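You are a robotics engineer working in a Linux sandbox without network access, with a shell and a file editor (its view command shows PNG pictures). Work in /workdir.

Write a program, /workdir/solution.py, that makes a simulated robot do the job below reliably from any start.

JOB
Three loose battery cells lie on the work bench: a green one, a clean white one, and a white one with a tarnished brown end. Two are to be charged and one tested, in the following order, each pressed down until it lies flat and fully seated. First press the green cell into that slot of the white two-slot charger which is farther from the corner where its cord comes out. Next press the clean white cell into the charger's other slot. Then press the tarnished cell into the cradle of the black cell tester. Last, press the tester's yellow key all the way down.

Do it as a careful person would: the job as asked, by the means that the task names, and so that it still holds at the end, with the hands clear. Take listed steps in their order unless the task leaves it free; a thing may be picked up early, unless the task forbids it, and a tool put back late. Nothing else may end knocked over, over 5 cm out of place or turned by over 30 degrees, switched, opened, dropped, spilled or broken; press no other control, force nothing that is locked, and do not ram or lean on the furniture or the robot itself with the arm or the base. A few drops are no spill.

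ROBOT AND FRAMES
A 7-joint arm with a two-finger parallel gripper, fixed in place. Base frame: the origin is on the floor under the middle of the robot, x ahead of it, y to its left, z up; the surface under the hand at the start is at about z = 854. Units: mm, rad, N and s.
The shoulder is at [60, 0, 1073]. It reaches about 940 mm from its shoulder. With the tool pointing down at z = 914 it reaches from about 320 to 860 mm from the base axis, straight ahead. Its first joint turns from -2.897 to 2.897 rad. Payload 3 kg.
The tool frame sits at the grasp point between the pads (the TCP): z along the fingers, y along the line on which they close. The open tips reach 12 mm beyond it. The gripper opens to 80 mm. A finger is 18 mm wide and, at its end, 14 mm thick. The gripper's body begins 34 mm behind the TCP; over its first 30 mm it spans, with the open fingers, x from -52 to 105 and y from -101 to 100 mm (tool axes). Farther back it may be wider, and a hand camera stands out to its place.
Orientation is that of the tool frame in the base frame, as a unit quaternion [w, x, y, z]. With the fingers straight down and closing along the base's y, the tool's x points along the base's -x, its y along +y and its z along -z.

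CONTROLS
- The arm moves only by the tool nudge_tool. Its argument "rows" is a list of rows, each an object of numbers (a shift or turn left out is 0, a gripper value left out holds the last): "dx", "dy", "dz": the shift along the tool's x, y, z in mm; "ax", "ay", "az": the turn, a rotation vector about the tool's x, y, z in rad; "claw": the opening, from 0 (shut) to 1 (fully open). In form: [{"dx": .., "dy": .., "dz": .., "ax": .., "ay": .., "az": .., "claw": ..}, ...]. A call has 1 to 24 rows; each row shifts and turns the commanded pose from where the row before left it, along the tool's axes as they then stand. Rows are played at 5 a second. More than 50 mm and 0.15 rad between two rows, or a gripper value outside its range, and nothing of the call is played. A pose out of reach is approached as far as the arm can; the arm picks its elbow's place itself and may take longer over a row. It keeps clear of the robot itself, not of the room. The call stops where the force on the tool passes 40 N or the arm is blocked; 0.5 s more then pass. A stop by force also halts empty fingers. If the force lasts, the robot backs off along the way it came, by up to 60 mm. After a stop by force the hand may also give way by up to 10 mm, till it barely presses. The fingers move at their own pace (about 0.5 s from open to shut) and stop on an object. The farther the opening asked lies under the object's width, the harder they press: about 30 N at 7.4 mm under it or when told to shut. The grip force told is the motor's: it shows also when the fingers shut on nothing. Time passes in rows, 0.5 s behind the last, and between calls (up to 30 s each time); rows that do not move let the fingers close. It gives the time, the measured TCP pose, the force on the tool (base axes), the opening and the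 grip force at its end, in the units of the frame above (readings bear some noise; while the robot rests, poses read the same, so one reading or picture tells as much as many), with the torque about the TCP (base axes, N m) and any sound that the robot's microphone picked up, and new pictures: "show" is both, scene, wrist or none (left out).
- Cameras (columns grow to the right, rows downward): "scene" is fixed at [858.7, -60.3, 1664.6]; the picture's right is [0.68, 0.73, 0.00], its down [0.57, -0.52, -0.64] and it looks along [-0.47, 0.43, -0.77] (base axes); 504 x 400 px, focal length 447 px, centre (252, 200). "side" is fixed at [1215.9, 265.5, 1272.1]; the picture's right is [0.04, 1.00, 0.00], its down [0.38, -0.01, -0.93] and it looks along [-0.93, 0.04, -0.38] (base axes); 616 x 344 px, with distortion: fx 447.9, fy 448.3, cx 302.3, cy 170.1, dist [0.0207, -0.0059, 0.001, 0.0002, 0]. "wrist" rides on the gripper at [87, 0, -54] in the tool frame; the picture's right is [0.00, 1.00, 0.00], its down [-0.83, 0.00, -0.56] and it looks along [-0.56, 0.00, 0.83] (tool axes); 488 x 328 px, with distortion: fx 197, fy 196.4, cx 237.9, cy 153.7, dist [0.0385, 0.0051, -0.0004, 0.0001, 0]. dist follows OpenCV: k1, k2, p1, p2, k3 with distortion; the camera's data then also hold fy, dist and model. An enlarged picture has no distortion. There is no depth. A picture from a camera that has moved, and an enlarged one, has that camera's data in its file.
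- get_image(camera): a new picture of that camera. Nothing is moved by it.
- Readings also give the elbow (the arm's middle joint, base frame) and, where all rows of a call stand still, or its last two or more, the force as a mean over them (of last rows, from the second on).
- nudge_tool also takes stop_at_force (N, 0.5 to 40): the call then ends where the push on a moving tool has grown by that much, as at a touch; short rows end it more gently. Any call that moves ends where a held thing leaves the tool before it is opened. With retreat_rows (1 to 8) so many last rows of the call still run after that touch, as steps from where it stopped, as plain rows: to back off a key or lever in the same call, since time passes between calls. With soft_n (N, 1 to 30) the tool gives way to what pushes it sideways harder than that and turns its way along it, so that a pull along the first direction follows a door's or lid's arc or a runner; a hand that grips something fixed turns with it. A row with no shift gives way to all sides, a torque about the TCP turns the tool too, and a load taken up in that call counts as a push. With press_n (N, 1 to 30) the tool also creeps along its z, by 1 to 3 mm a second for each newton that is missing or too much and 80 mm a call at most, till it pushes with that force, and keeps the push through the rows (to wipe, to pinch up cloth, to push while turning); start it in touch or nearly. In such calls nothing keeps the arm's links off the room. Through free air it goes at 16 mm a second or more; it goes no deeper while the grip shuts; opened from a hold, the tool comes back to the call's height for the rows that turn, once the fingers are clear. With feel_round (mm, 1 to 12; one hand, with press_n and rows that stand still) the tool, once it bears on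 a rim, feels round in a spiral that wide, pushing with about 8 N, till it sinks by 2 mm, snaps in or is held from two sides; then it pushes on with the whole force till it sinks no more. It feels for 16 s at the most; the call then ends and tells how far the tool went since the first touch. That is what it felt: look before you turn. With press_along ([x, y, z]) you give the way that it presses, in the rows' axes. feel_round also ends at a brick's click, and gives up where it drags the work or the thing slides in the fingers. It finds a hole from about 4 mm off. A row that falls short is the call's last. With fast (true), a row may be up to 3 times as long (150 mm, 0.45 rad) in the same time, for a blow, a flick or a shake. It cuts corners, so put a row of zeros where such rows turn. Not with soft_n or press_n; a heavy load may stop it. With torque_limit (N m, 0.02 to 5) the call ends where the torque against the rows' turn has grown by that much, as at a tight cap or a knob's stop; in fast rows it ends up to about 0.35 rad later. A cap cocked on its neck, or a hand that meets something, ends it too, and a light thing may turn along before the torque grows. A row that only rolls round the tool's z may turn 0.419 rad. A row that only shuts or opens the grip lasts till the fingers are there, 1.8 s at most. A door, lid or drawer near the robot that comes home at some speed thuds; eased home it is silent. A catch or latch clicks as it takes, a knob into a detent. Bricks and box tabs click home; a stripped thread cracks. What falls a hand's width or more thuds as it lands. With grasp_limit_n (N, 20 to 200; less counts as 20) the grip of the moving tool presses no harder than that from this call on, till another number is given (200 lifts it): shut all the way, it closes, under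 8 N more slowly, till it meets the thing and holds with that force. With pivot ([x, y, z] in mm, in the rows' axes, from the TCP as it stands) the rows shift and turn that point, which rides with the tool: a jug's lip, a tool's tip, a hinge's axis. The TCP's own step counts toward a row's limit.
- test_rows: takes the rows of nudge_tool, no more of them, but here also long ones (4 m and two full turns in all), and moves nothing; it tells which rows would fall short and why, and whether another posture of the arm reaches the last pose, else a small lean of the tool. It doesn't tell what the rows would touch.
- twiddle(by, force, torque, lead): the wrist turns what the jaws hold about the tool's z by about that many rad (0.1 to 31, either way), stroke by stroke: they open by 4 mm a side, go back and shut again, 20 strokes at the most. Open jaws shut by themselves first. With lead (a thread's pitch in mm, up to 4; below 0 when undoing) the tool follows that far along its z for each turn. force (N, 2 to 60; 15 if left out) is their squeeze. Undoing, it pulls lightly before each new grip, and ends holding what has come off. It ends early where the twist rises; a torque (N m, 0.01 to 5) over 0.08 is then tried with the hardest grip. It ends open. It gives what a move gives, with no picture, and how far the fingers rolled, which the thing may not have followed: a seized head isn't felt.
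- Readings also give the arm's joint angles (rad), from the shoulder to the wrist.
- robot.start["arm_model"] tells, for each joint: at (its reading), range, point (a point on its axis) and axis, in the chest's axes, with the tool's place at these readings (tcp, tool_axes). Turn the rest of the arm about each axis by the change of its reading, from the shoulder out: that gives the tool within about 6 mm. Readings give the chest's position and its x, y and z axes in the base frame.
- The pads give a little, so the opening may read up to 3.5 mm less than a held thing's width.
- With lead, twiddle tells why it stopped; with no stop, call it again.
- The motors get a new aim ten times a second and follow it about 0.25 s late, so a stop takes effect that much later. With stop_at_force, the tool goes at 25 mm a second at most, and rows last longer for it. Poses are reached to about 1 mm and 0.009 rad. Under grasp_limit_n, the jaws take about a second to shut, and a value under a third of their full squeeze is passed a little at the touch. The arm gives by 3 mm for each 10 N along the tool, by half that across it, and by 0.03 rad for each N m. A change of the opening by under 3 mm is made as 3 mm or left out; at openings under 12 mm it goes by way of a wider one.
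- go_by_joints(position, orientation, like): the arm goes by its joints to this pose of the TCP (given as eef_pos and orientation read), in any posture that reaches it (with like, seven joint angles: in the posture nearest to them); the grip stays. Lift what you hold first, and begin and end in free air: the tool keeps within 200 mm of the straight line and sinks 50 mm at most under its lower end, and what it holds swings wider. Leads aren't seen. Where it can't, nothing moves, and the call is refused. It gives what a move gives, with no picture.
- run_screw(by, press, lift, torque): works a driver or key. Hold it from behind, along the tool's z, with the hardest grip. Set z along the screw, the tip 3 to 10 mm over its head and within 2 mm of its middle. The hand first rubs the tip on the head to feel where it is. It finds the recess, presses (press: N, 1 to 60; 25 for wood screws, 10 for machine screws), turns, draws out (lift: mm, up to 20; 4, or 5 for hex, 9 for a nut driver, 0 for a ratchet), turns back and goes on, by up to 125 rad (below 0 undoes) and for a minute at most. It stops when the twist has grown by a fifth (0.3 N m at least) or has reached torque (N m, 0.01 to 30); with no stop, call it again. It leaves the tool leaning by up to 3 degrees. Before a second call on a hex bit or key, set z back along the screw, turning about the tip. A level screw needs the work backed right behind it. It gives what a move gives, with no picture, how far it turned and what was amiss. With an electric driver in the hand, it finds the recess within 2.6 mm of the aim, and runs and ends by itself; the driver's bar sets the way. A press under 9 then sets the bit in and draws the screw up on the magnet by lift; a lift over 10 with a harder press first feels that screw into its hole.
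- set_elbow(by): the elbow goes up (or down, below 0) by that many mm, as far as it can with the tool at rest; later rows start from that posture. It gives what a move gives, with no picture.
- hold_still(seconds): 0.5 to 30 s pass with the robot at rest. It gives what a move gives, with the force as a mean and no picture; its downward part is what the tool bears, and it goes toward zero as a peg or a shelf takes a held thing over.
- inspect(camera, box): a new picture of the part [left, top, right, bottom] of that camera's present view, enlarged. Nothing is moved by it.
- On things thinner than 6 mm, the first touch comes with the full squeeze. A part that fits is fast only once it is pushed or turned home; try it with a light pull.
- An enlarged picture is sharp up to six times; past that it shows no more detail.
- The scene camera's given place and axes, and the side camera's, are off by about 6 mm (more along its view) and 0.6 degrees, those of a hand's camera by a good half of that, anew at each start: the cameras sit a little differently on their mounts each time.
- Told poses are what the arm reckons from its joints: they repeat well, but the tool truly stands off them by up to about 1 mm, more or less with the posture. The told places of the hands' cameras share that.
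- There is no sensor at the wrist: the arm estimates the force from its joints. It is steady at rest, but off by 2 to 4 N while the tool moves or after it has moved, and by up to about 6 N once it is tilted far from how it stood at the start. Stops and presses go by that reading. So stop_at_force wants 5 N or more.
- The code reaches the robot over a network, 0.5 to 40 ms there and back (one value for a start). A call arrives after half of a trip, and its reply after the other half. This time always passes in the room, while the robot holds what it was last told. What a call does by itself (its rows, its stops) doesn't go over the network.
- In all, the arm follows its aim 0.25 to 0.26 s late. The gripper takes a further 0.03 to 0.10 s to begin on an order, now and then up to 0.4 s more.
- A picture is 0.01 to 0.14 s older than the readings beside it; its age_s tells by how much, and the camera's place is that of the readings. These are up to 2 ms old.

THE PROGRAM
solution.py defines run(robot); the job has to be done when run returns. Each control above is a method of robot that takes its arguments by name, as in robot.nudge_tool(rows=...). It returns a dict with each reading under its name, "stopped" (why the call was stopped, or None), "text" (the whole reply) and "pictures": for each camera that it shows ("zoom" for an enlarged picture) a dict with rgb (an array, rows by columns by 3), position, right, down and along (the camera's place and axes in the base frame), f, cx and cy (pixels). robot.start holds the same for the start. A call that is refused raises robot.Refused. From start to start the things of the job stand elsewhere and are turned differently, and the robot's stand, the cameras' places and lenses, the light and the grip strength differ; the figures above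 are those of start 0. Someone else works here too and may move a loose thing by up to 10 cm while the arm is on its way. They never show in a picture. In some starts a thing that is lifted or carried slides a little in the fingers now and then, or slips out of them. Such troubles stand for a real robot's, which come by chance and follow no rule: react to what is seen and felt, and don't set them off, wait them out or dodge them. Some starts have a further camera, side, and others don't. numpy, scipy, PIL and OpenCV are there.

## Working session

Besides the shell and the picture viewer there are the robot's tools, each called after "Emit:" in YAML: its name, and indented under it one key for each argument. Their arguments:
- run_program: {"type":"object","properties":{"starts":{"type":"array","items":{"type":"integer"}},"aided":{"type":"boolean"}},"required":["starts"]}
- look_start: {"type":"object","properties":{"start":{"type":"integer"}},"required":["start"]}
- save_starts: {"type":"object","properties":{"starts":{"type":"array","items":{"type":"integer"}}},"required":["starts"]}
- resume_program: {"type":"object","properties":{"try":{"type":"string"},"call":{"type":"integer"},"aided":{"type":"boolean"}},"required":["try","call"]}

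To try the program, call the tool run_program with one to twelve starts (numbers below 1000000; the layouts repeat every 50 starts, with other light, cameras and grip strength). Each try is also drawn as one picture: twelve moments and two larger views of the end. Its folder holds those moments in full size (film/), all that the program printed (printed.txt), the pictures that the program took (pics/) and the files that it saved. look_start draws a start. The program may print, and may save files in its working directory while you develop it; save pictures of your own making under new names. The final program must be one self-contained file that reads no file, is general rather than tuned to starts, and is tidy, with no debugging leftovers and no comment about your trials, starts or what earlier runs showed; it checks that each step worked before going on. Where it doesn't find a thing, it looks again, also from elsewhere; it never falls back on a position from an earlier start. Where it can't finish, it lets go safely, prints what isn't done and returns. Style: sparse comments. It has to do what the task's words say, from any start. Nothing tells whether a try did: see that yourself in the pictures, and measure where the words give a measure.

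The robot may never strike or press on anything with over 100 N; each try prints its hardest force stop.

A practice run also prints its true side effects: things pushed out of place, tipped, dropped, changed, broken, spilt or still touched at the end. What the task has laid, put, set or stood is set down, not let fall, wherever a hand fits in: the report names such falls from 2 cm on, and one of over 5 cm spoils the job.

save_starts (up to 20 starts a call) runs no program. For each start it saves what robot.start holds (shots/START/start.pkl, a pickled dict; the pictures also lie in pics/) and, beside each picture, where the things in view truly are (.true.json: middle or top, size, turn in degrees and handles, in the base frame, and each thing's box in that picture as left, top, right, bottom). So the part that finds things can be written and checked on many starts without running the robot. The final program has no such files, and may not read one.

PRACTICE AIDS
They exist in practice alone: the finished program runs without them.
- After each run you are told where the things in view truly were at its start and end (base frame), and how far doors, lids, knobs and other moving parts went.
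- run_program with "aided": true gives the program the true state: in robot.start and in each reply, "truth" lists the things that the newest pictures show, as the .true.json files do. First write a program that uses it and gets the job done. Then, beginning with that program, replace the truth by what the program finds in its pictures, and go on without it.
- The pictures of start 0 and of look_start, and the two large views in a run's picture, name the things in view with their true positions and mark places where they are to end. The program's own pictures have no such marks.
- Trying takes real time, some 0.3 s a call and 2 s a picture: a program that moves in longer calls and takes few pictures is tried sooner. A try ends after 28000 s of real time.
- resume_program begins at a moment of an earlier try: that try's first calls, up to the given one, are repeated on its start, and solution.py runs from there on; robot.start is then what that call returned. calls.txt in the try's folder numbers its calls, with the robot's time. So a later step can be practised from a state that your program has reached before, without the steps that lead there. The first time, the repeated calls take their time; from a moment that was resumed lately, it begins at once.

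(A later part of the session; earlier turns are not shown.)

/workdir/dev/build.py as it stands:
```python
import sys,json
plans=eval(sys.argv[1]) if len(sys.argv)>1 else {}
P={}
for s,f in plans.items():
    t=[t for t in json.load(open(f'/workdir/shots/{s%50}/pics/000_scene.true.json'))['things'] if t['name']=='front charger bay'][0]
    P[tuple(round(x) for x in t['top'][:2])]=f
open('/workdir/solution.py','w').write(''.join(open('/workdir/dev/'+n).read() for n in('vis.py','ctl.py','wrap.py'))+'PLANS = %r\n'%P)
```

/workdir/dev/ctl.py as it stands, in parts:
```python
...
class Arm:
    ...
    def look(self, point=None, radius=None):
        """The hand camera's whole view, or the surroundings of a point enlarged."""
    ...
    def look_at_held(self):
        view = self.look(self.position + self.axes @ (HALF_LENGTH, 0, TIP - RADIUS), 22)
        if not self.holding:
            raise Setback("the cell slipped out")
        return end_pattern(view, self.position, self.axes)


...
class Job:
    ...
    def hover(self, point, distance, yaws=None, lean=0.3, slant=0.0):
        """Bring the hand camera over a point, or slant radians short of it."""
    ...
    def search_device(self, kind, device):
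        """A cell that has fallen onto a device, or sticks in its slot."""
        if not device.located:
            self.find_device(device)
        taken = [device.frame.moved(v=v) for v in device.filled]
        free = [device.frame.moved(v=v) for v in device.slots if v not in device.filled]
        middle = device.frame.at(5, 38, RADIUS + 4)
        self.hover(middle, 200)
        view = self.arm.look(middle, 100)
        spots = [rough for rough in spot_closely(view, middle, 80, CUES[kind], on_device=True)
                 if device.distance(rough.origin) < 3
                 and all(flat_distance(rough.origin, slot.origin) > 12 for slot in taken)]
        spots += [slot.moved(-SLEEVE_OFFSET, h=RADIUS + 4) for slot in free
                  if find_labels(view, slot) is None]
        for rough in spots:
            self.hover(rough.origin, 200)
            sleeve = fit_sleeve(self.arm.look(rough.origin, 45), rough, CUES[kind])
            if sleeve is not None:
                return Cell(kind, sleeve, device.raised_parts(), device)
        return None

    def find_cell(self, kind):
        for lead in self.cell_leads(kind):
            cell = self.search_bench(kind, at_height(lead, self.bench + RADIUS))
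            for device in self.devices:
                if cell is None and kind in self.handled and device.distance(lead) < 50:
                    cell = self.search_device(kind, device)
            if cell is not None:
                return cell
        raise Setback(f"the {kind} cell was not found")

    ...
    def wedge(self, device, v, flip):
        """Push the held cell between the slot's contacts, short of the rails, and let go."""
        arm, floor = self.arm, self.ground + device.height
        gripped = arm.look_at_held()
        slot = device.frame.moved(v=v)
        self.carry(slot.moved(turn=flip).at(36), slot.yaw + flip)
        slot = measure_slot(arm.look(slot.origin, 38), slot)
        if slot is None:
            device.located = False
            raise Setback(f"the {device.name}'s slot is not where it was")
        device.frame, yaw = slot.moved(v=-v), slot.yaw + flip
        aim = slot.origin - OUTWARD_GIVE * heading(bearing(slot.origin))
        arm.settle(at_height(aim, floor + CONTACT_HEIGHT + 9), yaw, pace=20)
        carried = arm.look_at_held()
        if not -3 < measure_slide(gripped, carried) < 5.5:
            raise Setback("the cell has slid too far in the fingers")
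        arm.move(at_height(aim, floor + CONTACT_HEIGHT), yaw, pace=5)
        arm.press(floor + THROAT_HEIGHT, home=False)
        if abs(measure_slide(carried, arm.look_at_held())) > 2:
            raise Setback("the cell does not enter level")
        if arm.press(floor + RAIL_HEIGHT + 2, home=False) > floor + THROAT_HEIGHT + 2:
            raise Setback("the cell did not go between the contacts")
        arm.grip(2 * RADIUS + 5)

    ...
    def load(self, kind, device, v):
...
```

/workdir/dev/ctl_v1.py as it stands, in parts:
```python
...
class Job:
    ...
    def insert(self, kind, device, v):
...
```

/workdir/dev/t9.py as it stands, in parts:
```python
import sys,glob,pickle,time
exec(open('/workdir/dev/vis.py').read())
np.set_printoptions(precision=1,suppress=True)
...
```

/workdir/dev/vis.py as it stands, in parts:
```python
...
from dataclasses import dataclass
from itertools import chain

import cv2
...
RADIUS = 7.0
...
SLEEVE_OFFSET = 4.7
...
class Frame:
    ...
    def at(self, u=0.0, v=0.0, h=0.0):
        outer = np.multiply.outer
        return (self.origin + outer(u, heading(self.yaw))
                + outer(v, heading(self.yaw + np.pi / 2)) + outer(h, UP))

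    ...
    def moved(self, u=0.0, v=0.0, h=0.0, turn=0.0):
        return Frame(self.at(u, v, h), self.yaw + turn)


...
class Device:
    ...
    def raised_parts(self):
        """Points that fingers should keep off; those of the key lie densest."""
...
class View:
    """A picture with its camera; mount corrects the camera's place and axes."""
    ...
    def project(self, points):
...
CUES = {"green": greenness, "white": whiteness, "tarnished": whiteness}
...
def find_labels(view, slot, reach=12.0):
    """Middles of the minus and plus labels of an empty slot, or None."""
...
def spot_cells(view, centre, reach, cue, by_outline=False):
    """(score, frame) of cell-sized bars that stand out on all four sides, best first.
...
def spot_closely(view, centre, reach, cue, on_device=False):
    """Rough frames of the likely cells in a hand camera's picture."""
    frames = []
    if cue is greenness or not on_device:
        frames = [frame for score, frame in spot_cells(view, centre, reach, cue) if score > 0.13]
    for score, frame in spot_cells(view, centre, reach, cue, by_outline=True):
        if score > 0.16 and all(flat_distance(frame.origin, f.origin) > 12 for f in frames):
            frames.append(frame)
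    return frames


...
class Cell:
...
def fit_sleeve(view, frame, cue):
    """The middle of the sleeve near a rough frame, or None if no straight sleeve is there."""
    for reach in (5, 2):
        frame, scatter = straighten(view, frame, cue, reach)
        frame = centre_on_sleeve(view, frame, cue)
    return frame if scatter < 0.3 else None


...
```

```bash
cd /workdir && python3 - <<'E'
p='dev/ctl.py'; s=open(p).read()
s=s.replace('''        spots = [rough for rough in spot_closely(view, middle, 80, CUES[kind], on_device=True)
''','''        spots = [rough for rough in spot_closely(view, middle, 80, cue, on_device=True)
''')
s=s.replace('''        middle = device.frame.at(5, 38, RADIUS + 4)
        self.hover(middle, 200)''','''        middle, cue = device.frame.at(5, 38, RADIUS + 4), CUES[kind]
        self.hover(middle, 200)''')
s=s.replace('''            sleeve = fit_sleeve(self.arm.look(rough.origin, 45), rough, CUES[kind])
            if sleeve is not None:
                return Cell(kind, sleeve, device.raised_parts(), device)
''','''            view = self.arm.look(rough.origin, 45)
            for sleeve in (fit_sleeve(view, rough, cue),
                           *spot_closely(view, rough.origin, 10, cue, on_device=True)):
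                if sleeve is not None:
                    return Cell(kind, sleeve, device.raised_parts(), device)
''')
s=s.replace('arm.look_at_held())) > 2:','arm.look_at_held())) > 1.4:')
open(p,'w').write(s)
E
cat > /tmp/t.py <<'E'
import pickle,sys,glob,re
sys.path.insert(0,'/workdir/dev')
from vis import *
np.set_printoptions(precision=1,suppress=True)
for d in sorted(glob.glob('/workdir/runs/01[01]_*')):
    (m,o),D=pickle.load(open(d+'/d.pkl','rb'))
    E=[e for e in D if 'search_device/look' in e['tag'] and 'find_device' not in e['tag']][:10]
    for e in E:
        v=View(e['pic'],m)
        for t in e['truth']:
            if t['name'].endswith(' cell') and t['centre'][2]>872:
                c=np.array(t['centre'],float); px=v.project(c)
                if not (40<px[0]<v.rgb.shape[1]-40 and 40<px[1]<v.rgb.shape[0]-40): continue
                cue=greenness if 'green' in t['name'] else whiteness
                r=spot_cells(v,c,30,cue,True)
                print(d[-11:],e['n'],t['name'],c,t['yaw'],[(round(s,2),f.origin[:2]-c[:2],round(np.degrees(f.yaw))) for s,f in r[:2]])
E
python3 /tmp/t.py | head -60
```

```text
010_start16 72 rechargeable cell [471. 496. 896.] -48.0 [(0.08, array([-21.6,   4. ]), 120)]
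010_start16 76 rechargeable cell [471. 496. 896.] -48.0 [(0.11, array([-18.4,  -3.2]), 135)]
010_start16 126 rechargeable cell [472. 497. 887.] -48.0 [(0.15, array([ 0. , -1.6]), 130), (0.13, array([-20.8,  -0.8]), 135)]
010_start16 126 rechargeable cell [509. 529. 896.] -48.0 [(0.3, array([-1.6,  1.6]), 130), (0.07, array([21.6,  6.4]), 130)]
010_start16 130 rechargeable cell [472. 497. 887.] -48.0 []
010_start16 149 rechargeable cell [468. 504. 887.] -51.0 [(0.15, array([-0.8, -1.6]), 130), (0.14, array([-19.2,  -0.8]), 130)]
010_start16 149 rechargeable cell [507. 534. 895.] -51.0 [(0.25, array([-1.6,  2.4]), 130), (0.07, array([21.6,  5.6]), 125)]
010_start16 153 rechargeable cell [468. 504. 887.] -51.0 [(0.06, array([ -0.8, -29.6]), 140)]
010_start16 166 rechargeable cell [468. 504. 887.] -51.0 [(0.17, array([-0.8, -1.6]), 130), (0.14, array([-19.2,  -0.8]), 130)]
010_start16 166 rechargeable cell [507. 534. 895.] -51.0 [(0.24, array([-2.4,  3.2]), 130), (0.07, array([21.6,  5.6]), 125)]
010_start16 170 rechargeable cell [468. 504. 887.] -51.0 [(0.07, array([-22.4,  -0.8]), 130)]
010_start16 188 rechargeable cell [481. 493. 887.] -44.0 [(0.22, array([ 0.8, -1.6]), 140), (0.11, array([-21.6,   0. ]), 135)]
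010_start16 188 rechargeable cell [516. 528. 895.] -44.0 [(0.33, array([-1.6,  1.6]), 135)]
010_start17 131 rechargeable cell [444. 478. 893.] -41.0 [(0.12, array([ 0.8, -0.8]), 140), (0.1, array([-18.4,  -5.6]), 145)]
010_start17 135 rechargeable cell [444. 478. 893.] -41.0 [(0.08, array([-20. ,  -7.2]), 140)]
010_start17 200 rechargeable cell [433. 490. 893.] -43.0 [(0.09, array([-17.6,  -4.8]), 140), (0.09, array([ 0.8, -1.6]), 140)]
010_start17 204 rechargeable cell [433. 490. 893.] -43.0 [(0.09, array([-20.8,  -5.6]), 140)]
010_start17 409 rechargeable cell [448. 484. 888.] -43.0 [(0.15, array([ 0.8, -0.8]), 135), (0.13, array([-20.8,  -2.4]), 140)]
010_start17 409 rechargeable cell [483. 521. 893.] -43.0 [(0.16, array([-3.2,  3.2]), 140), (0.07, array([22.4,  4.8]), 135)]
010_start17 413 rechargeable cell [448. 484. 888.] -43.0 [(0.09, array([ -9.6, -12. ]), 135), (0.09, array([-24. ,   2.4]), 135)]
010_start17 413 rechargeable cell [483. 521. 893.] -43.0 [(0.1, array([-4. ,  4.8]), 140), (0.06, array([-2.4, 26.4]), 140)]
010_start17 509 rechargeable cell [448. 484. 888.] -43.0 [(0.17, array([ 0.8, -1.6]), 135), (0.12, array([-20.8,  -2.4]), 140)]
010_start17 509 rechargeable cell [483. 521. 893.] -43.0 [(0.18, array([-1.6,  2.4]), 140), (0.08, array([19.2,  7.2]), 135)]
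010_start17 513 rechargeable cell [448. 484. 888.] -43.0 [(0.09, array([-20.,  -4.]), 140)]
010_start17 513 rechargeable cell [483. 521. 893.] -43.0 [(0.06, array([-1.6,  2.4]), 140)]
010_start17 573 rechargeable cell [448. 484. 888.] -43.0 [(0.16, array([ 0.8, -1.6]), 135), (0.11, array([-20.8,  -3.2]), 140)]
010_start17 573 rechargeable cell [483. 521. 893.] -43.0 [(0.15, array([-2.4,  3.2]), 140), (0.08, array([16.8, 10.4]), 135)]
011_start16 76 rechargeable cell [470. 495. 896.] -48.0 [(0.18, array([-20.8,   5.6]), 120)]
011_start16 80 rechargeable cell [470. 495. 896.] -48.0 [(0.1, array([-18.4,  -1.6]), 135)]
011_start16 133 rechargeable cell [470. 495. 886.] -48.0 [(0.09, array([-20.8,   2.4]), 135)]
011_start16 133 rechargeable cell [507. 529. 894.] -48.0 [(0.31, array([-0.8,  0.8]), 130), (0.08, array([23.2,  7.2]), 130)]
011_start16 137 rechargeable cell [470. 495. 886.] -48.0 []
011_start16 137 rechargeable cell [507. 529. 894.] -48.0 [(0.28, array([-0.8,  0.8]), 130)]
011_start16 193 tarnished cell [591. 323. 891.] -48.0 [(0.44, array([-2.4,  1.6]), 130)]
011_start16 197 tarnished cell [591. 323. 891.] -48.0 [(0.44, array([-4.8,  5.6]), 130)]
011_start19 211 tarnished cell [603. 378. 890.] -42.0 [(0.43, array([-4.,  4.]), 135)]
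011_start19 215 tarnished cell [603. 378. 890.] -42.0 [(0.41, array([-4.8,  4.8]), 140)]
011_start19 295 tarnished cell [605. 379. 884.] -41.0 [(0.53, array([-2.4,  3.2]), 140)]
011_start19 299 tarnished cell [605. 379. 884.] -41.0 [(0.48, array([-2.4,  3.2]), 140)]
011_start21 74 rechargeable cell [559. 460. 893.] -76.0 [(0.13, array([-18.4,  -7.2]), 130), (0.08, array([ 0.8, -3.2]), 105)]
011_start21 78 rechargeable cell [559. 460. 893.] -76.0 [(0.07, array([-20. , -10.4]), 125)]
011_start21 193 rechargeable cell [557. 453. 888.] -51.0 [(0.16, array([ 1.6, -2.4]), 130), (0.13, array([-18.4,   0.8]), 130)]
011_start21 193 rechargeable cell [594. 484. 893.] -51.0 [(0.27, array([0.8, 0. ]), 130), (0.07, array([19.2, 14.4]), 125)]
011_start21 197 rechargeable cell [557. 453. 888.] -51.0 [(0.13, array([ 1.6, -1.6]), 130), (0.12, array([-20.8,   1.6]), 135)]
011_start21 197 rechargeable cell [594. 484. 893.] -51.0 [(0.28, array([0., 0.]), 130)]
011_start21 225 rechargeable cell [557. 454. 888.] -51.0 [(0.19, array([ 1.6, -2.4]), 130), (0.11, array([-18.4,   0.8]), 130)]
011_start21 225 rechargeable cell [595. 484. 893.] -51.0 [(0.38, array([0., 0.]), 130), (0.07, array([24. ,  6.4]), 125)]
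011_start21 229 rechargeable cell [557. 454. 888.] -51.0 [(0.14, array([ 1.6, -3.2]), 130), (0.12, array([-18.4,   0.8]), 130)]
011_start21 229 rechargeable cell [595. 484. 893.] -51.0 [(0.19, array([-0.8,  0.8]), 130)]
011_start21 363 tarnished cell [712. 301. 884.] 113.0 [(0.17, array([ 2.4, -2.4]), 110)]
011_start21 367 tarnished cell [712. 301. 884.] 113.0 [(0.12, array([ 2.4, -2.4]), 110), (0.08, array([-17.6,   8.8]), 110)]
011_start21 380 tarnished cell [712. 301. 884.] 113.0 [(0.16, array([ 2.4, -3.2]), 110)]
011_start21 394 tarnished cell [712. 301. 884.] 113.0 [(0.2, array([ 2.4, -2.4]), 110)]
011_start22 162 rechargeable cell [536. 452. 875.] -50.0 [(0.15, array([ 0.8, -0.8]), 130), (0.13, array([-20.8,   2.4]), 130)]
011_start22 162 rechargeable cell [571. 428. 875.] -96.0 [(0.23, array([0. , 4.8]), 85), (0.1, array([-23.2, -14.4]), 125)]
011_start22 166 rechargeable cell [571. 428. 875.] -96.0 [(0.17, array([0.8, 3.2]), 85), (0.08, array([-28. , -10.4]), 125)]
011_start22 185 rechargeable cell [536. 452. 875.] -50.0 [(0.14, array([ 0.8, -0.8]), 130), (0.13, array([-20.8,   2.4]), 130)]
011_start22 185 rechargeable cell [571. 429. 875.] -96.0 [(0.21, array([0. , 1.6]), 85), (0.13, array([-22.4, -16.8]), 125)]
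011_start22 189 rechargeable cell [571. 429. 875.] -96.0 [(0.15, array([0.8, 7.2]), 85), (0.09, array([-20.8, -17.6]), 130)]
011_start22 202 rechargeable cell [536. 452. 875.] -50.0 [(0.15, array([ 0.8, -0.8]), 130), (0.12, array([-20.8,   2.4]), 130)]
```

```bash
cd /workdir && python3 - <<'E'
p='dev/ctl.py'; s=open(p).read()
a=s.index('        spots += [slot.moved(-SLEEVE_OFFSET, h=RADIUS + 4)'); b=s.index('    def find_cell')
s=s[:a]+'''        covered = [slot.moved(-SLEEVE_OFFSET, h=RADIUS + 4) for slot in free
                   if find_labels(view, slot) is None]
        for rough in spots + covered:
            self.hover(rough.origin, 200)
            sleeve = fit_sleeve(self.arm.look(rough.origin, 45), rough, cue)
            if sleeve is not None:
                return Cell(kind, sleeve, device.raised_parts(), device)
        return Cell(kind, spots[0], device.raised_parts(), device) if spots else None

'''+s[b:]
open(p,'w').write(s)
p='dev/vis.py'; s=open(p).read()
s=s.replace('''        if score > 0.16 and all(flat''','''        if score > 0.15 and all(flat''')
s=s.replace('from itertools import chain\n','')
open(p,'w').write(s)
E
grep -n chain dev/vis.py dev/ctl.py; python3 dev/build.py "{21:[('drop','settle',0.5)]*3}"
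```

```text
(no output)
```

Emit:
run_program:
  starts: [20,21,23,24,25,26]
  aided: true

```text
start 20: the program ran to its end; ended at 251 s after 264 calls; force stops 0; side effects: none; picture: runs/012_start20/film.png
truly, at the start (base frame, mm): rechargeable cell middle [358.0, 231.0, 857.0], turned 64.0 degrees; front charger bay top [523.0, 459.0, 876.0], turned -48.0 degrees; rechargeable cell middle [514.0, 291.0, 857.0], turned 107.0 degrees; back charger bay top [560.0, 493.0, 876.0], turned -48.0 degrees; tarnished cell middle [700.0, 173.0, 857.0], turned 136.0 degrees; tester cradle top [647.0, 287.0, 872.0], turned -48.0 degrees; cell tester test key middle [713.0, 303.0, 879.0], slid to -0.0 (shut 0.0, open 5.0); cell charger middle [556.0, 475.0, 872.0], turned -48.0 degrees; cell tester middle [676.0, 314.0, 870.0], turned -48.0 degrees; left work bench drawer middle [370.0, 355.0, 739.0], slid to 0.0 (shut 0.0, open 320.0); stick lighter middle [795.0, 125.0, 861.0], turned -48.0 degrees; stick lighter trigger middle [778.0, 143.0, 879.0], slid to -0.0 (shut 0.0, open 5.0)
truly, at the end (base frame, mm): rechargeable cell middle [523.0, 459.0, 883.0], turned -47.0 degrees; front charger bay top [523.0, 459.0, 876.0], turned -48.0 degrees; rechargeable cell middle [560.0, 493.0, 883.0], turned -48.0 degrees; back charger bay top [560.0, 492.0, 876.0], turned -48.0 degrees; tarnished cell middle [648.0, 288.0, 879.0], turned -48.0 degrees; tester cradle top [648.0, 288.0, 872.0], turned -48.0 degrees; cell tester test key middle [714.0, 304.0, 879.0], slid to -0.0 (shut 0.0, open 5.0); cell tester middle [677.0, 315.0, 870.0], turned -48.0 degrees; stick lighter middle [795.0, 125.0, 861.0], turned -48.0 degrees; stick lighter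 trigger middle [778.0, 143.0, 879.0], slid to -0.0 (shut 0.0, open 5.0); candle snuffer middle [856.0, 176.0, 866.0], turned -48.0 degrees; cell tray middle [804.0, 471.0, 858.0], turned -48.0 degrees; cell charger middle [555.0, 475.0, 872.0], turned -48.0 degrees; wind-up lamp crank middle [983.0, 202.0, 905.0], turned to -0.0 degrees (shut 0.0, open 360.0); lantern door middle [899.0, 554.0, 941.0], turned to 0.0 degrees (shut 0.0, open 120.0); lantern door middle [784.0, 679.0, 941.0], turned to 0.0 degrees (shut 0.0, open 120.0)
truly, parts that move: cell tester test key slides from 0 (shut) to 5 (open) mm: -0 at the start, -0 to 5 on the way, -0 at the end; left work bench drawer slides from 0 (shut) to 320 (open) mm: 0 at the start, 0 to 0 on the way, 0 at the end; stick lighter trigger slides from 0 (shut) to 5 (open) mm: -0 at the start, -0 to -0 on the way, -0 at the end; lantern door turns from 0 (shut) to 120 (open) degrees: 0 at the start, 0 to 0 on the way, 0 at the end; lantern door turns from 0 (shut) to 120 (open) degrees: 0 at the start, 0 to 0 on the way, 0 at the end; wind-up lamp crank turns from 0 (shut) to 360 (open) degrees: -0 at the start, -0 to -0 on the way, -0 at the end; lantern door turns from 0 (shut) to 120 (open) degrees: 0 at the start, 0 to 0 on the way, 0 at the end; middle work bench drawer slides from 0 (shut) to 320 (open) mm: 0 at the start, 0 to 0 on the way, 0 at the end

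start 21: the program ran to its end; ended at 428 s after 461 calls; force stops 1, the hardest at 40 N; side effects: none; picture: runs/012_start21/film.png
truly, at the start (base frame, mm): rechargeable cell middle [470.0, 395.0, 862.0], turned -67.0 degrees; front charger bay top [561.0, 448.0, 881.0], turned -51.0 degrees; rechargeable cell middle [403.0, 198.0, 862.0], turned -53.0 degrees; back charger bay top [600.0, 479.0, 881.0], turned -51.0 degrees; tarnished cell middle [544.0, 72.0, 862.0], turned 7.0 degrees; tester cradle top [675.0, 270.0, 877.0], turned -51.0 degrees; cell tester test key middle [743.0, 282.0, 884.0], slid to -0.0 (shut 0.0, open 5.0); left work bench drawer middle [403.0, 352.0, 743.0], slid to 0.0 (shut 0.0, open 320.0); cell charger middle [595.0, 462.0, 877.0], turned -51.0 degrees
truly, at the end (base frame, mm): rechargeable cell middle [559.0, 452.0, 888.0], turned -49.0 degrees; front charger bay top [558.0, 451.0, 881.0], turned -49.0 degrees; rechargeable cell middle [596.0, 484.0, 888.0], turned -48.0 degrees; back charger bay top [596.0, 484.0, 881.0], turned -49.0 degrees; tarnished cell middle [676.0, 269.0, 884.0], turned -51.0 degrees; tester cradle top [676.0, 269.0, 877.0], turned -51.0 degrees; cell tester test key middle [744.0, 282.0, 884.0], slid to -0.0 (shut 0.0, open 5.0); cell tester middle [707.0, 295.0, 875.0], turned -51.0 degrees; stick lighter middle [815.0, 100.0, 866.0], turned -51.0 degrees; stick lighter trigger middle [799.0, 119.0, 884.0], slid to -0.0 (shut 0.0, open 5.0); candle snuffer middle [879.0, 148.0, 871.0], turned -51.0 degrees; cell tray middle [842.0, 445.0, 863.0], turned -51.0 degrees; cell charger middle [591.0, 467.0, 877.0], turned -49.0 degrees; wind-up lamp crank middle [1007.0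, 166.0, 910.0], turned to -0.0 degrees (shut 0.0, open 360.0); lantern door middle [941.0, 522.0, 946.0], turned to 0.0 degrees (shut 0.0, open 120.0); wind-up lamp middle [1091.0, 236.0, 997.0], turned -51.0 degrees
truly, parts that move: cell tester test key slides from 0 (shut) to 5 (open) mm: -0 at the start, -0 to 5 on the way, -0 at the end; left work bench drawer slides from 0 (shut) to 320 (open) mm: 0 at the start, 0 to 0 on the way, 0 at the end; lantern door turns from 0 (shut) to 120 (open) degrees: 0 at the start, 0 to 0 on the way, 0 at the end; lantern door turns from 0 (shut) to 120 (open) degrees: 0 at the start, 0 to 0 on the way, 0 at the end; stick lighter trigger slides from 0 (shut) to 5 (open) mm: -0 at the start, -0 to -0 on the way, -0 at the end; lantern door turns from 0 (shut) to 120 (open) degrees: 0 at the start, 0 to 0 on the way, 0 at the end; middle work bench drawer slides from 0 (shut) to 320 (open) mm: 0 at the start, 0 to 0 on the way, 0 at the end; wind-up lamp crank turns from 0 (shut) to 360 (open) degrees: -0 at the start, -0 to -0 on the way, -0 at the end

start 23: the program ran to its end; ended at 214 s after 226 calls; force stops 0; side effects: none; picture: runs/012_start23/film.png
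truly, at the start (base frame, mm): rechargeable cell middle [214.0, 385.0, 859.0], turned -92.0 degrees; front charger bay top [513.0, 442.0, 878.0], turned -51.0 degrees; rechargeable cell middle [387.0, 281.0, 859.0], turned 17.0 degrees; back charger bay top [552.0, 474.0, 878.0], turned -51.0 degrees; tarnished cell middle [482.0, 49.0, 859.0], turned 18.0 degrees; tester cradle top [626.0, 263.0, 874.0], turned -51.0 degrees; cell tester test key middle [694.0, 276.0, 881.0], slid to -0.0 (shut 0.0, open 5.0); cell charger middle [547.0, 456.0, 874.0], turned -51.0 degrees; left work bench drawer middle [354.0, 347.0, 741.0], slid to 0.0 (shut 0.0, open 320.0); cell tester middle [657.0, 289.0, 872.0], turned -51.0 degrees
truly, at the end (base frame, mm): rechargeable cell middle [514.0, 443.0, 885.0], turned -51.0 degrees; front charger bay top [514.0, 443.0, 878.0], turned -51.0 degrees; rechargeable cell middle [552.0, 474.0, 885.0], turned -51.0 degrees; back charger bay top [552.0, 474.0, 878.0], turned -51.0 degrees; tarnished cell middle [627.0, 263.0, 881.0], turned -51.0 degrees; tester cradle top [627.0, 263.0, 874.0], turned -51.0 degrees; cell tester test key middle [694.0, 276.0, 881.0], slid to -0.0 (shut 0.0, open 5.0); cell tester middle [658.0, 289.0, 872.0], turned -51.0 degrees; stick lighter middle [765.0, 93.0, 863.0], turned -51.0 degrees; stick lighter trigger middle [749.0, 112.0, 881.0], slid to -0.0 (shut 0.0, open 5.0); candle snuffer middle [829.0, 140.0, 868.0], turned -51.0 degrees; cell tray middle [794.0, 438.0, 860.0], turned -51.0 degrees; cell charger middle [547.0, 457.0, 874.0], turned -51.0 degrees; wind-up lamp crank middle [957.0, 158.0, 907.0], turned to -0.0 degrees (shut 0.0, open 360.0); wind-up lamp middle [1042.0,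 227.0, 994.0], turned -51.0 degrees; candle lantern middle [941.0, 558.0, 989.0], turned -51.0 degrees
truly, parts that move: cell tester test key slides from 0 (shut) to 5 (open) mm: -0 at the start, -0 to 5 on the way, -0 at the end; left work bench drawer slides from 0 (shut) to 320 (open) mm: 0 at the start, 0 to 0 on the way, 0 at the end; lantern door turns from 0 (shut) to 120 (open) degrees: 0 at the start, 0 to 0 on the way, 0 at the end; lantern door turns from 0 (shut) to 120 (open) degrees: 0 at the start, 0 to 0 on the way, 0 at the end; stick lighter trigger slides from 0 (shut) to 5 (open) mm: -0 at the start, -0 to -0 on the way, -0 at the end; wind-up lamp crank turns from 0 (shut) to 360 (open) degrees: -0 at the start, -0 to -0 on the way, -0 at the end; middle work bench drawer slides from 0 (shut) to 320 (open) mm: 0 at the start, 0 to 0 on the way, 0 at the end

start 24: the program ran to its end; ended at 212 s after 220 calls; force stops 0; side effects: none; picture: runs/012_start24/film.png
truly, at the start (base frame, mm): rechargeable cell middle [463.0, 108.0, 851.0], turned -132.0 degrees; front charger bay top [639.0, -72.0, 870.0], turned -96.0 degrees; rechargeable cell middle [301.0, -212.0, 851.0], turned 9.0 degrees; back charger bay top [689.0, -78.0, 870.0], turned -96.0 degrees; tarnished cell middle [284.0, -376.0, 851.0], turned -136.0 degrees; tester cradle top [591.0, -278.0, 866.0], turned -96.0 degrees; cell tester test key middle [647.0, -317.0, 873.0], slid to -0.0 (shut 0.0, open 5.0); left work bench drawer middle [460.0, -25.0, 733.0], slid to 0.0 (shut 0.0, open 320.0); cell charger middle [673.0, -86.0, 866.0], turned -96.0 degrees; cell tester middle [631.0, -282.0, 864.0], turned -96.0 degrees
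truly, at the end (base frame, mm): rechargeable cell middle [639.0, -73.0, 877.0], turned -96.0 degrees; front charger bay top [639.0, -73.0, 870.0], turned -96.0 degrees; rechargeable cell middle [689.0, -78.0, 877.0], turned -96.0 degrees; back charger bay top [688.0, -78.0, 870.0], turned -96.0 degrees; tarnished cell middle [591.0, -278.0, 873.0], turned -96.0 degrees; tester cradle top [591.0, -278.0, 866.0], turned -97.0 degrees; cell tester test key middle [647.0, -318.0, 873.0], slid to -0.0 (shut 0.0, open 5.0); cell tester middle [631.0, -283.0, 864.0], turned -97.0 degrees; stick lighter middle [567.0, -497.0, 855.0], turned -96.0 degrees; stick lighter trigger middle [569.0, -472.0, 873.0], slid to -0.0 (shut 0.0, open 5.0); candle snuffer middle [646.0, -509.0, 860.0], turned -96.0 degrees; cell tray middle [833.0, -275.0, 852.0], turned -96.0 degrees; cell charger middle [672.0, -86.0, 866.0], turned -96.0 degrees; lantern door middle [957.0, -292.0, 935.0], turned to 0.0 degrees (shut 0.0, open 120.0); lantern door middle [976.0, -123.0, 935.0], turned to 0.0 degrees (shut 0.0, open 120.0); candle lantern middle [1022.0, -296.0, 980.0], turned -96.0 degrees
truly, parts that move: cell tester test key slides from 0 (shut) to 5 (open) mm: -0 at the start, -0 to 5 on the way, -0 at the end; left work bench drawer slides from 0 (shut) to 320 (open) mm: 0 at the start, 0 to 0 on the way, 0 at the end; lantern door turns from 0 (shut) to 120 (open) degrees: 0 at the start, 0 to 0 on the way, 0 at the end; lantern door turns from 0 (shut) to 120 (open) degrees: 0 at the start, 0 to 0 on the way, 0 at the end; stick lighter trigger slides from 0 (shut) to 5 (open) mm: -0 at the start, -0 to -0 on the way, -0 at the end; middle work bench drawer slides from 0 (shut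) to 320 (open) mm: 0 at the start, 0 to 0 on the way, 0 at the end

start 25: the program ran to its end; ended at 206 s after 227 calls; force stops 0; side effects: none; picture: runs/012_start25/film.png
truly, at the start (base frame, mm): rechargeable cell middle [221.0, 614.0, 862.0], turned -129.0 degrees; front charger bay top [447.0, 519.0, 881.0], turned -42.0 degrees; rechargeable cell middle [367.0, 175.0, 862.0], turned -140.0 degrees; back charger bay top [480.0, 556.0, 881.0], turned -42.0 degrees; tarnished cell middle [547.0, 284.0, 862.0], turned -55.0 degrees; tester cradle top [585.0, 359.0, 877.0], turned -42.0 degrees; cell tester test key middle [650.0, 381.0, 884.0], slid to -0.0 (shut 0.0, open 5.0)
truly, at the end (base frame, mm): rechargeable cell middle [447.0, 519.0, 888.0], turned -42.0 degrees; front charger bay top [447.0, 519.0, 881.0], turned -43.0 degrees; rechargeable cell middle [481.0, 556.0, 888.0], turned -42.0 degrees; back charger bay top [481.0, 555.0, 881.0], turned -43.0 degrees; tarnished cell middle [585.0, 361.0, 884.0], turned -42.0 degrees; tester cradle top [585.0, 361.0, 877.0], turned -43.0 degrees; cell tester test key middle [650.0, 383.0, 884.0], slid to -0.0 (shut 0.0, open 5.0); cell tester middle [612.0, 391.0, 875.0], turned -43.0 degrees; stick lighter middle [747.0, 211.0, 866.0], turned -42.0 degrees; stick lighter trigger middle [728.0, 227.0, 884.0], slid to -0.0 (shut 0.0, open 5.0); candle snuffer middle [803.0, 267.0, 871.0], turned -42.0 degrees; cell tray middle [725.0, 556.0, 863.0], turned -42.0 degrees; cell charger middle [478.0, 538.0, 877.0], turned -43.0 degrees; wind-up lamp crank middle [927.0, 304.0, 910.0], turned to -0.0 degrees (shut 0.0, open 360.0); lantern door middle [812.0, 647.0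, 946.0], turned to 0.0 degrees (shut 0.0, open 120.0); wind-up lamp middle [1001.0, 385.0, 997.0], turned -42.0 degrees
truly, parts that move: cell tester test key slides from 0 (shut) to 5 (open) mm: -0 at the start, -0 to 5 on the way, -0 at the end; lantern door turns from 0 (shut) to 120 (open) degrees: 0 at the start, 0 to 0 on the way, 0 at the end; lantern door turns from 0 (shut) to 120 (open) degrees: 0 at the start, 0 to 0 on the way, 0 at the end; left work bench drawer slides from 0 (shut) to 320 (open) mm: 0 at the start, 0 to 0 on the way, 0 at the end; stick lighter trigger slides from 0 (shut) to 5 (open) mm: -0 at the start, -0 to -0 on the way, -0 at the end; wind-up lamp crank turns from 0 (shut) to 360 (open) degrees: -0 at the start, -0 to -0 on the way, -0 at the end; middle work bench drawer slides from 0 (shut) to 320 (open) mm: 0 at the start, 0 to 0 on the way, 0 at the end; lantern door turns from 0 (shut) to 120 (open) degrees: 0 at the start, 0 to 0 on the way, 0 at the end

start 26: the program ran to its end; ended at 210 s after 221 calls; force stops 1, the hardest at 40 N; side effects: none; picture: runs/012_start26/film.png
truly, at the start (base frame, mm): rechargeable cell middle [120.0, 360.0, 864.0], turned -172.0 degrees; front charger bay top [394.0, 488.0, 883.0], turned -40.0 degrees; rechargeable cell middle [251.0, 328.0, 864.0], turned -119.0 degrees; back charger bay top [426.0, 526.0, 883.0], turned -40.0 degrees; tarnished cell middle [417.0, 175.0, 864.0], turned 161.0 degrees; tester cradle top [537.0, 333.0, 879.0], turned -40.0 degrees; cell tester test key middle [601.0, 357.0, 886.0], slid to -0.0 (shut 0.0, open 5.0); stick lighter trigger middle [686.0, 207.0, 886.0], slid to -0.0 (shut 0.0, open 5.0); stick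 lighter middle [705.0, 190.0, 868.0], turned -40.0 degrees; cell tester middle [563.0, 364.0, 877.0], turned -40.0 degrees; candle snuffer middle [759.0, 249.0, 873.0], turned -40.0 degrees
truly, at the end (base frame, mm): rechargeable cell middle [393.0, 490.0, 890.0], turned -40.0 degrees; front charger bay top [393.0, 489.0, 883.0], turned -41.0 degrees; rechargeable cell middle [426.0, 527.0, 890.0], turned -41.0 degrees; back charger bay top [425.0, 527.0, 883.0], turned -41.0 degrees; tarnished cell middle [538.0, 334.0, 886.0], turned -41.0 degrees; tester cradle top [537.0, 334.0, 879.0], turned -41.0 degrees; cell tester test key middle [601.0, 358.0, 886.0], slid to -0.0 (shut 0.0, open 5.0); cell tester middle [563.0, 364.0, 877.0], turned -41.0 degrees; stick lighter middle [705.0, 190.0, 868.0], turned -40.0 degrees; stick lighter trigger middle [686.0, 207.0, 886.0], slid to -0.0 (shut 0.0, open 5.0); candle snuffer middle [759.0, 249.0, 873.0], turned -40.0 degrees; cell tray middle [670.0, 535.0, 865.0], turned -40.0 degrees; cell charger middle [423.0, 509.0, 879.0], turned -41.0 degrees; wind-up lamp crank middle [881.0, 290.0, 912.0], turned to -0.0 degrees (shut 0.0, open 360.0); lantern door middle [754.0, 629.0, 948.0], turned to 0.0 degrees (shut 0.0, open 120.0); wind-up lamp middle [952.0, 373.0, 999.0], turned -40.0 degrees
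truly, parts that move: cell tester test key slides from 0 (shut) to 5 (open) mm: -0 at the start, -0 to 5 on the way, -0 at the end; stick lighter trigger slides from 0 (shut) to 5 (open) mm: -0 at the start, -0 to -0 on the way, -0 at the end; lantern door turns from 0 (shut) to 120 (open) degrees: 0 at the start, 0 to 0 on the way, 0 at the end; lantern door turns from 0 (shut) to 120 (open) degrees: 0 at the start, 0 to 0 on the way, 0 at the end; left work bench drawer slides from 0 (shut) to 320 (open) mm: 0 at the start, 0 to 0 on the way, 0 at the end; wind-up lamp crank turns from 0 (shut) to 360 (open) degrees: -0 at the start, -0 to -0 on the way, -0 at the end; lantern door turns from 0 (shut) to 120 (open) degrees: 0 at the start, 0 to 0 on the way, 0 at the end; middle work bench drawer slides from 0 (shut) to 320 (open) mm: 0 at the start, 0 to 0 on the way, 0 at the end
```

```bash
cd /workdir && python3 dev/sum.py 012; grep -n -B8 -A4 "stopped" runs/012_start26/log.txt | grep -v "changed by as much" | cut -c1-330 | head -40
```

```text
20  |862.4(5) h0.6,5.1 37.3(0) 33.0(9) 39.7(15)v0. |862.4(5) h0.,7.2 37.9(9) 33.8(9) 39.8(18)v0.7 |862.4(4) |862.5(8) |862.4(7) h-0.3,7.2 33.8(11) 29.9(11) 35.7(21)v0. 29.7(16) 
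     slides [-0.5, 0.3, 1.3, 0.1, 0.7, 0.2] ['END [([876.0, 890.0], 0), ([876.0, 890.0], 1), ([872.0, 886.0], 1)]']
     Setback: the tarnished cell has to be laid down for a better grip
21  |867.2(6) |899.3(11) |872.8(8) |867.1(4) h-0.4,6.3 37.9(2) 34.5(10) 39.9(21)v1.4 |867.4(6) |899.2(9) |871.6(8) |867.0(9) h-0.5,7.2 37.4(15) 33.9(15) 39.9(21)v0. |867.4(6) 47.4(33)v0.2 |894.9(11) |873.0(7) |867.4(7) h0.4,6.2 33.2(7) 29.8(7) 35.5(17)v0. 29.6(19) 
     slides [-0.1, 0.3, 0.2, -0.4, -0.4, 0.0] ['END [([881.0, 895.0], 0), ([880.0, 895.0], 3), ([876.0, 891.0], 178)]']
     INJ ('drop', 'settle', 0.5)
     Setback: injected drop
     Setback: stopped in row 1: the force on the tool passed its limit at 40 N (the readings ar
     INJ ('drop', 'settle', 0.5)
     Setback: injected drop
     Setback: the white cell has to be laid down for a better grip
     INJ ('drop', 'settle', 0.5)
     Setback: injected drop
     Setback: the cell did not go home
     Setback: the tarnished cell has to be laid down for a better grip
23  |864.4(9) h-0.,5.5 37.4(3) 33.6(9) 39.9(20)v0. |864.6(4) h-0.2,6.8 37.8(10) 34.3(11) 39.8(21)v0. |864.6(9) h0.6,6.8 33.8(6) 29.8(12) 35.7(22)v0. 29.9(17) 
     slides [0.5, -0.4, 0.0, 0.1, -0.3, 0.1] ['END [([878.0, 892.0], 0), ([878.0, 892.0], 1), ([874.0, 888.0], 0)]']
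24  |856.2(6) h-0.9,7.2 38.0(2) 33.9(11) 39.9(14)v0. |856.2(6) h-0.8,10.4 38.1(14) 34.3(14) 39.8(22)v1. |856.2(5) h-0.4,7.7 33.3(8) 29.8(7) 36.0(15)v0. 30.0(15) 
     slides [-0.5, 0.2, 3.1, -0.1, 1.7, 0.3] ['END [([870.0, 884.0], 0), ([870.0, 883.0], 0), ([866.0, 880.0], 0)]']
25  |867.3(4) h0.1,6.5 37.8(9) 34.3(10) 39.6(17)v0. |867.3(6) h0.6,5.3 37.4(1) 34.2(14) 39.6(20)v0.7 |867.0(9) h-0.8,8.1 33.9(12) 29.9(12) 35.8(23)v0.7 29.8(14) 
     slides [1.6, 0.4, 0.1, -0.3, 1.0, -0.0] ['END [([881.0, 895.0], 1), ([881.0, 895.0], 1), ([877.0, 891.0], 2)]']
26  |869.3(13) h-0.5,5.3 37.1(1) 33.9(10) 39.7(20)v0.8 |869.4(1) h0.5,5.2 37.6(1) 33.0(11) 39.7(18)v0.7 |869.4(13) h-0.3,5.1 33.2(2) 29.5(7) 35.7(18)v0.8 30.1(18) 
     slides [-0.5, 0.3, 0.4, -0.1, -0.3, 0.3] ['END [([883.0, 897.0], 1), ([883.0, 897.0], 1), ([879.0, 893.0], 0)]']
107-105 load/pick/look 97.6 [250.3, 328.5, 929.5] [-1.7, -1.2, -0.7] 80.1 0.0 cell [ 0.1 -0.9 65.5] t0 
108-  > spot_cells [(0.7418031096458435, F(254.5 336.3 864.4 @60))]
109-  > spot_cells [(0.2899531424045563, F(255.7 337.9 864.4 @60))]
110-  > lies_still True
111-107 load/pick/settle/move 98.7 [250.1, 327.4, 906.9] [-1.5, -0.5, 2.9] 21.0 0.1 cell [-1.  -0.5 42.9] t0 
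112-108 load/pick/settle/move 99.5 [250.4, 328.7, 906.9] [-1.8, -0.2, 1.8] 21.0 0.1 cell [ 0.3 -0.9 42.9] t0 
113-109 load/pick/approach 101.3 [250.9, 329.0, 874.1] [-1.0, 0.1, 1.4] 21.0 0.1 cell [ 0.8 -0.6 10.1] t0 
114-110 load/pick/touch/push/shift 102.2 [250.3, 328.2, 869.8] [-1.0, -0.8, 1.5] 21.0 0.0 cell [-0.2 -0.7  5.8] t0 
115:111 load/pick/touch/push/shift 103.2 [250.3, 328.6, 869.4] [-2.1, -0.5, 0.1] 21.0 0.1 cell [ 0.2 -0.9  5.4] t0 !! ['stopped in row 2: the force on the tool passed its limit at 40 N (the readings are from after the stop); the commanded pose is now the measured one']
116-112 load/pick/shift 103.9 [250.3, 328.6, 869.3] [-2.0, -0.6, 0.2] 21.0 0.0 cell [ 0.2 -0.9  5.3] t0 
117-113 load/pick/grip 105.0 [250.3, 328.6, 869.3] [-2.1, -0.5, 0.1] 12.9 38.9 cell [-0.2  0.5  5.3] t0 
118-114 load/wedge/look_at_held/look 106.0 [250.3, 328.6, 869.3] [-1.8, -0.5, 0.2] 12.9 38.8 cell [-0.2  0.5  5.3] t0 
119-116 load/wedge/carry/move 107.6 [250.5, 328.5, 911.7] [-3.1, -0.4, -0.7] 12.9 39.1 cell [0.7 0.2 4.7] t0 
```

```bash
cd /workdir && python3 dev/build.py
```

```text
(no output)
```

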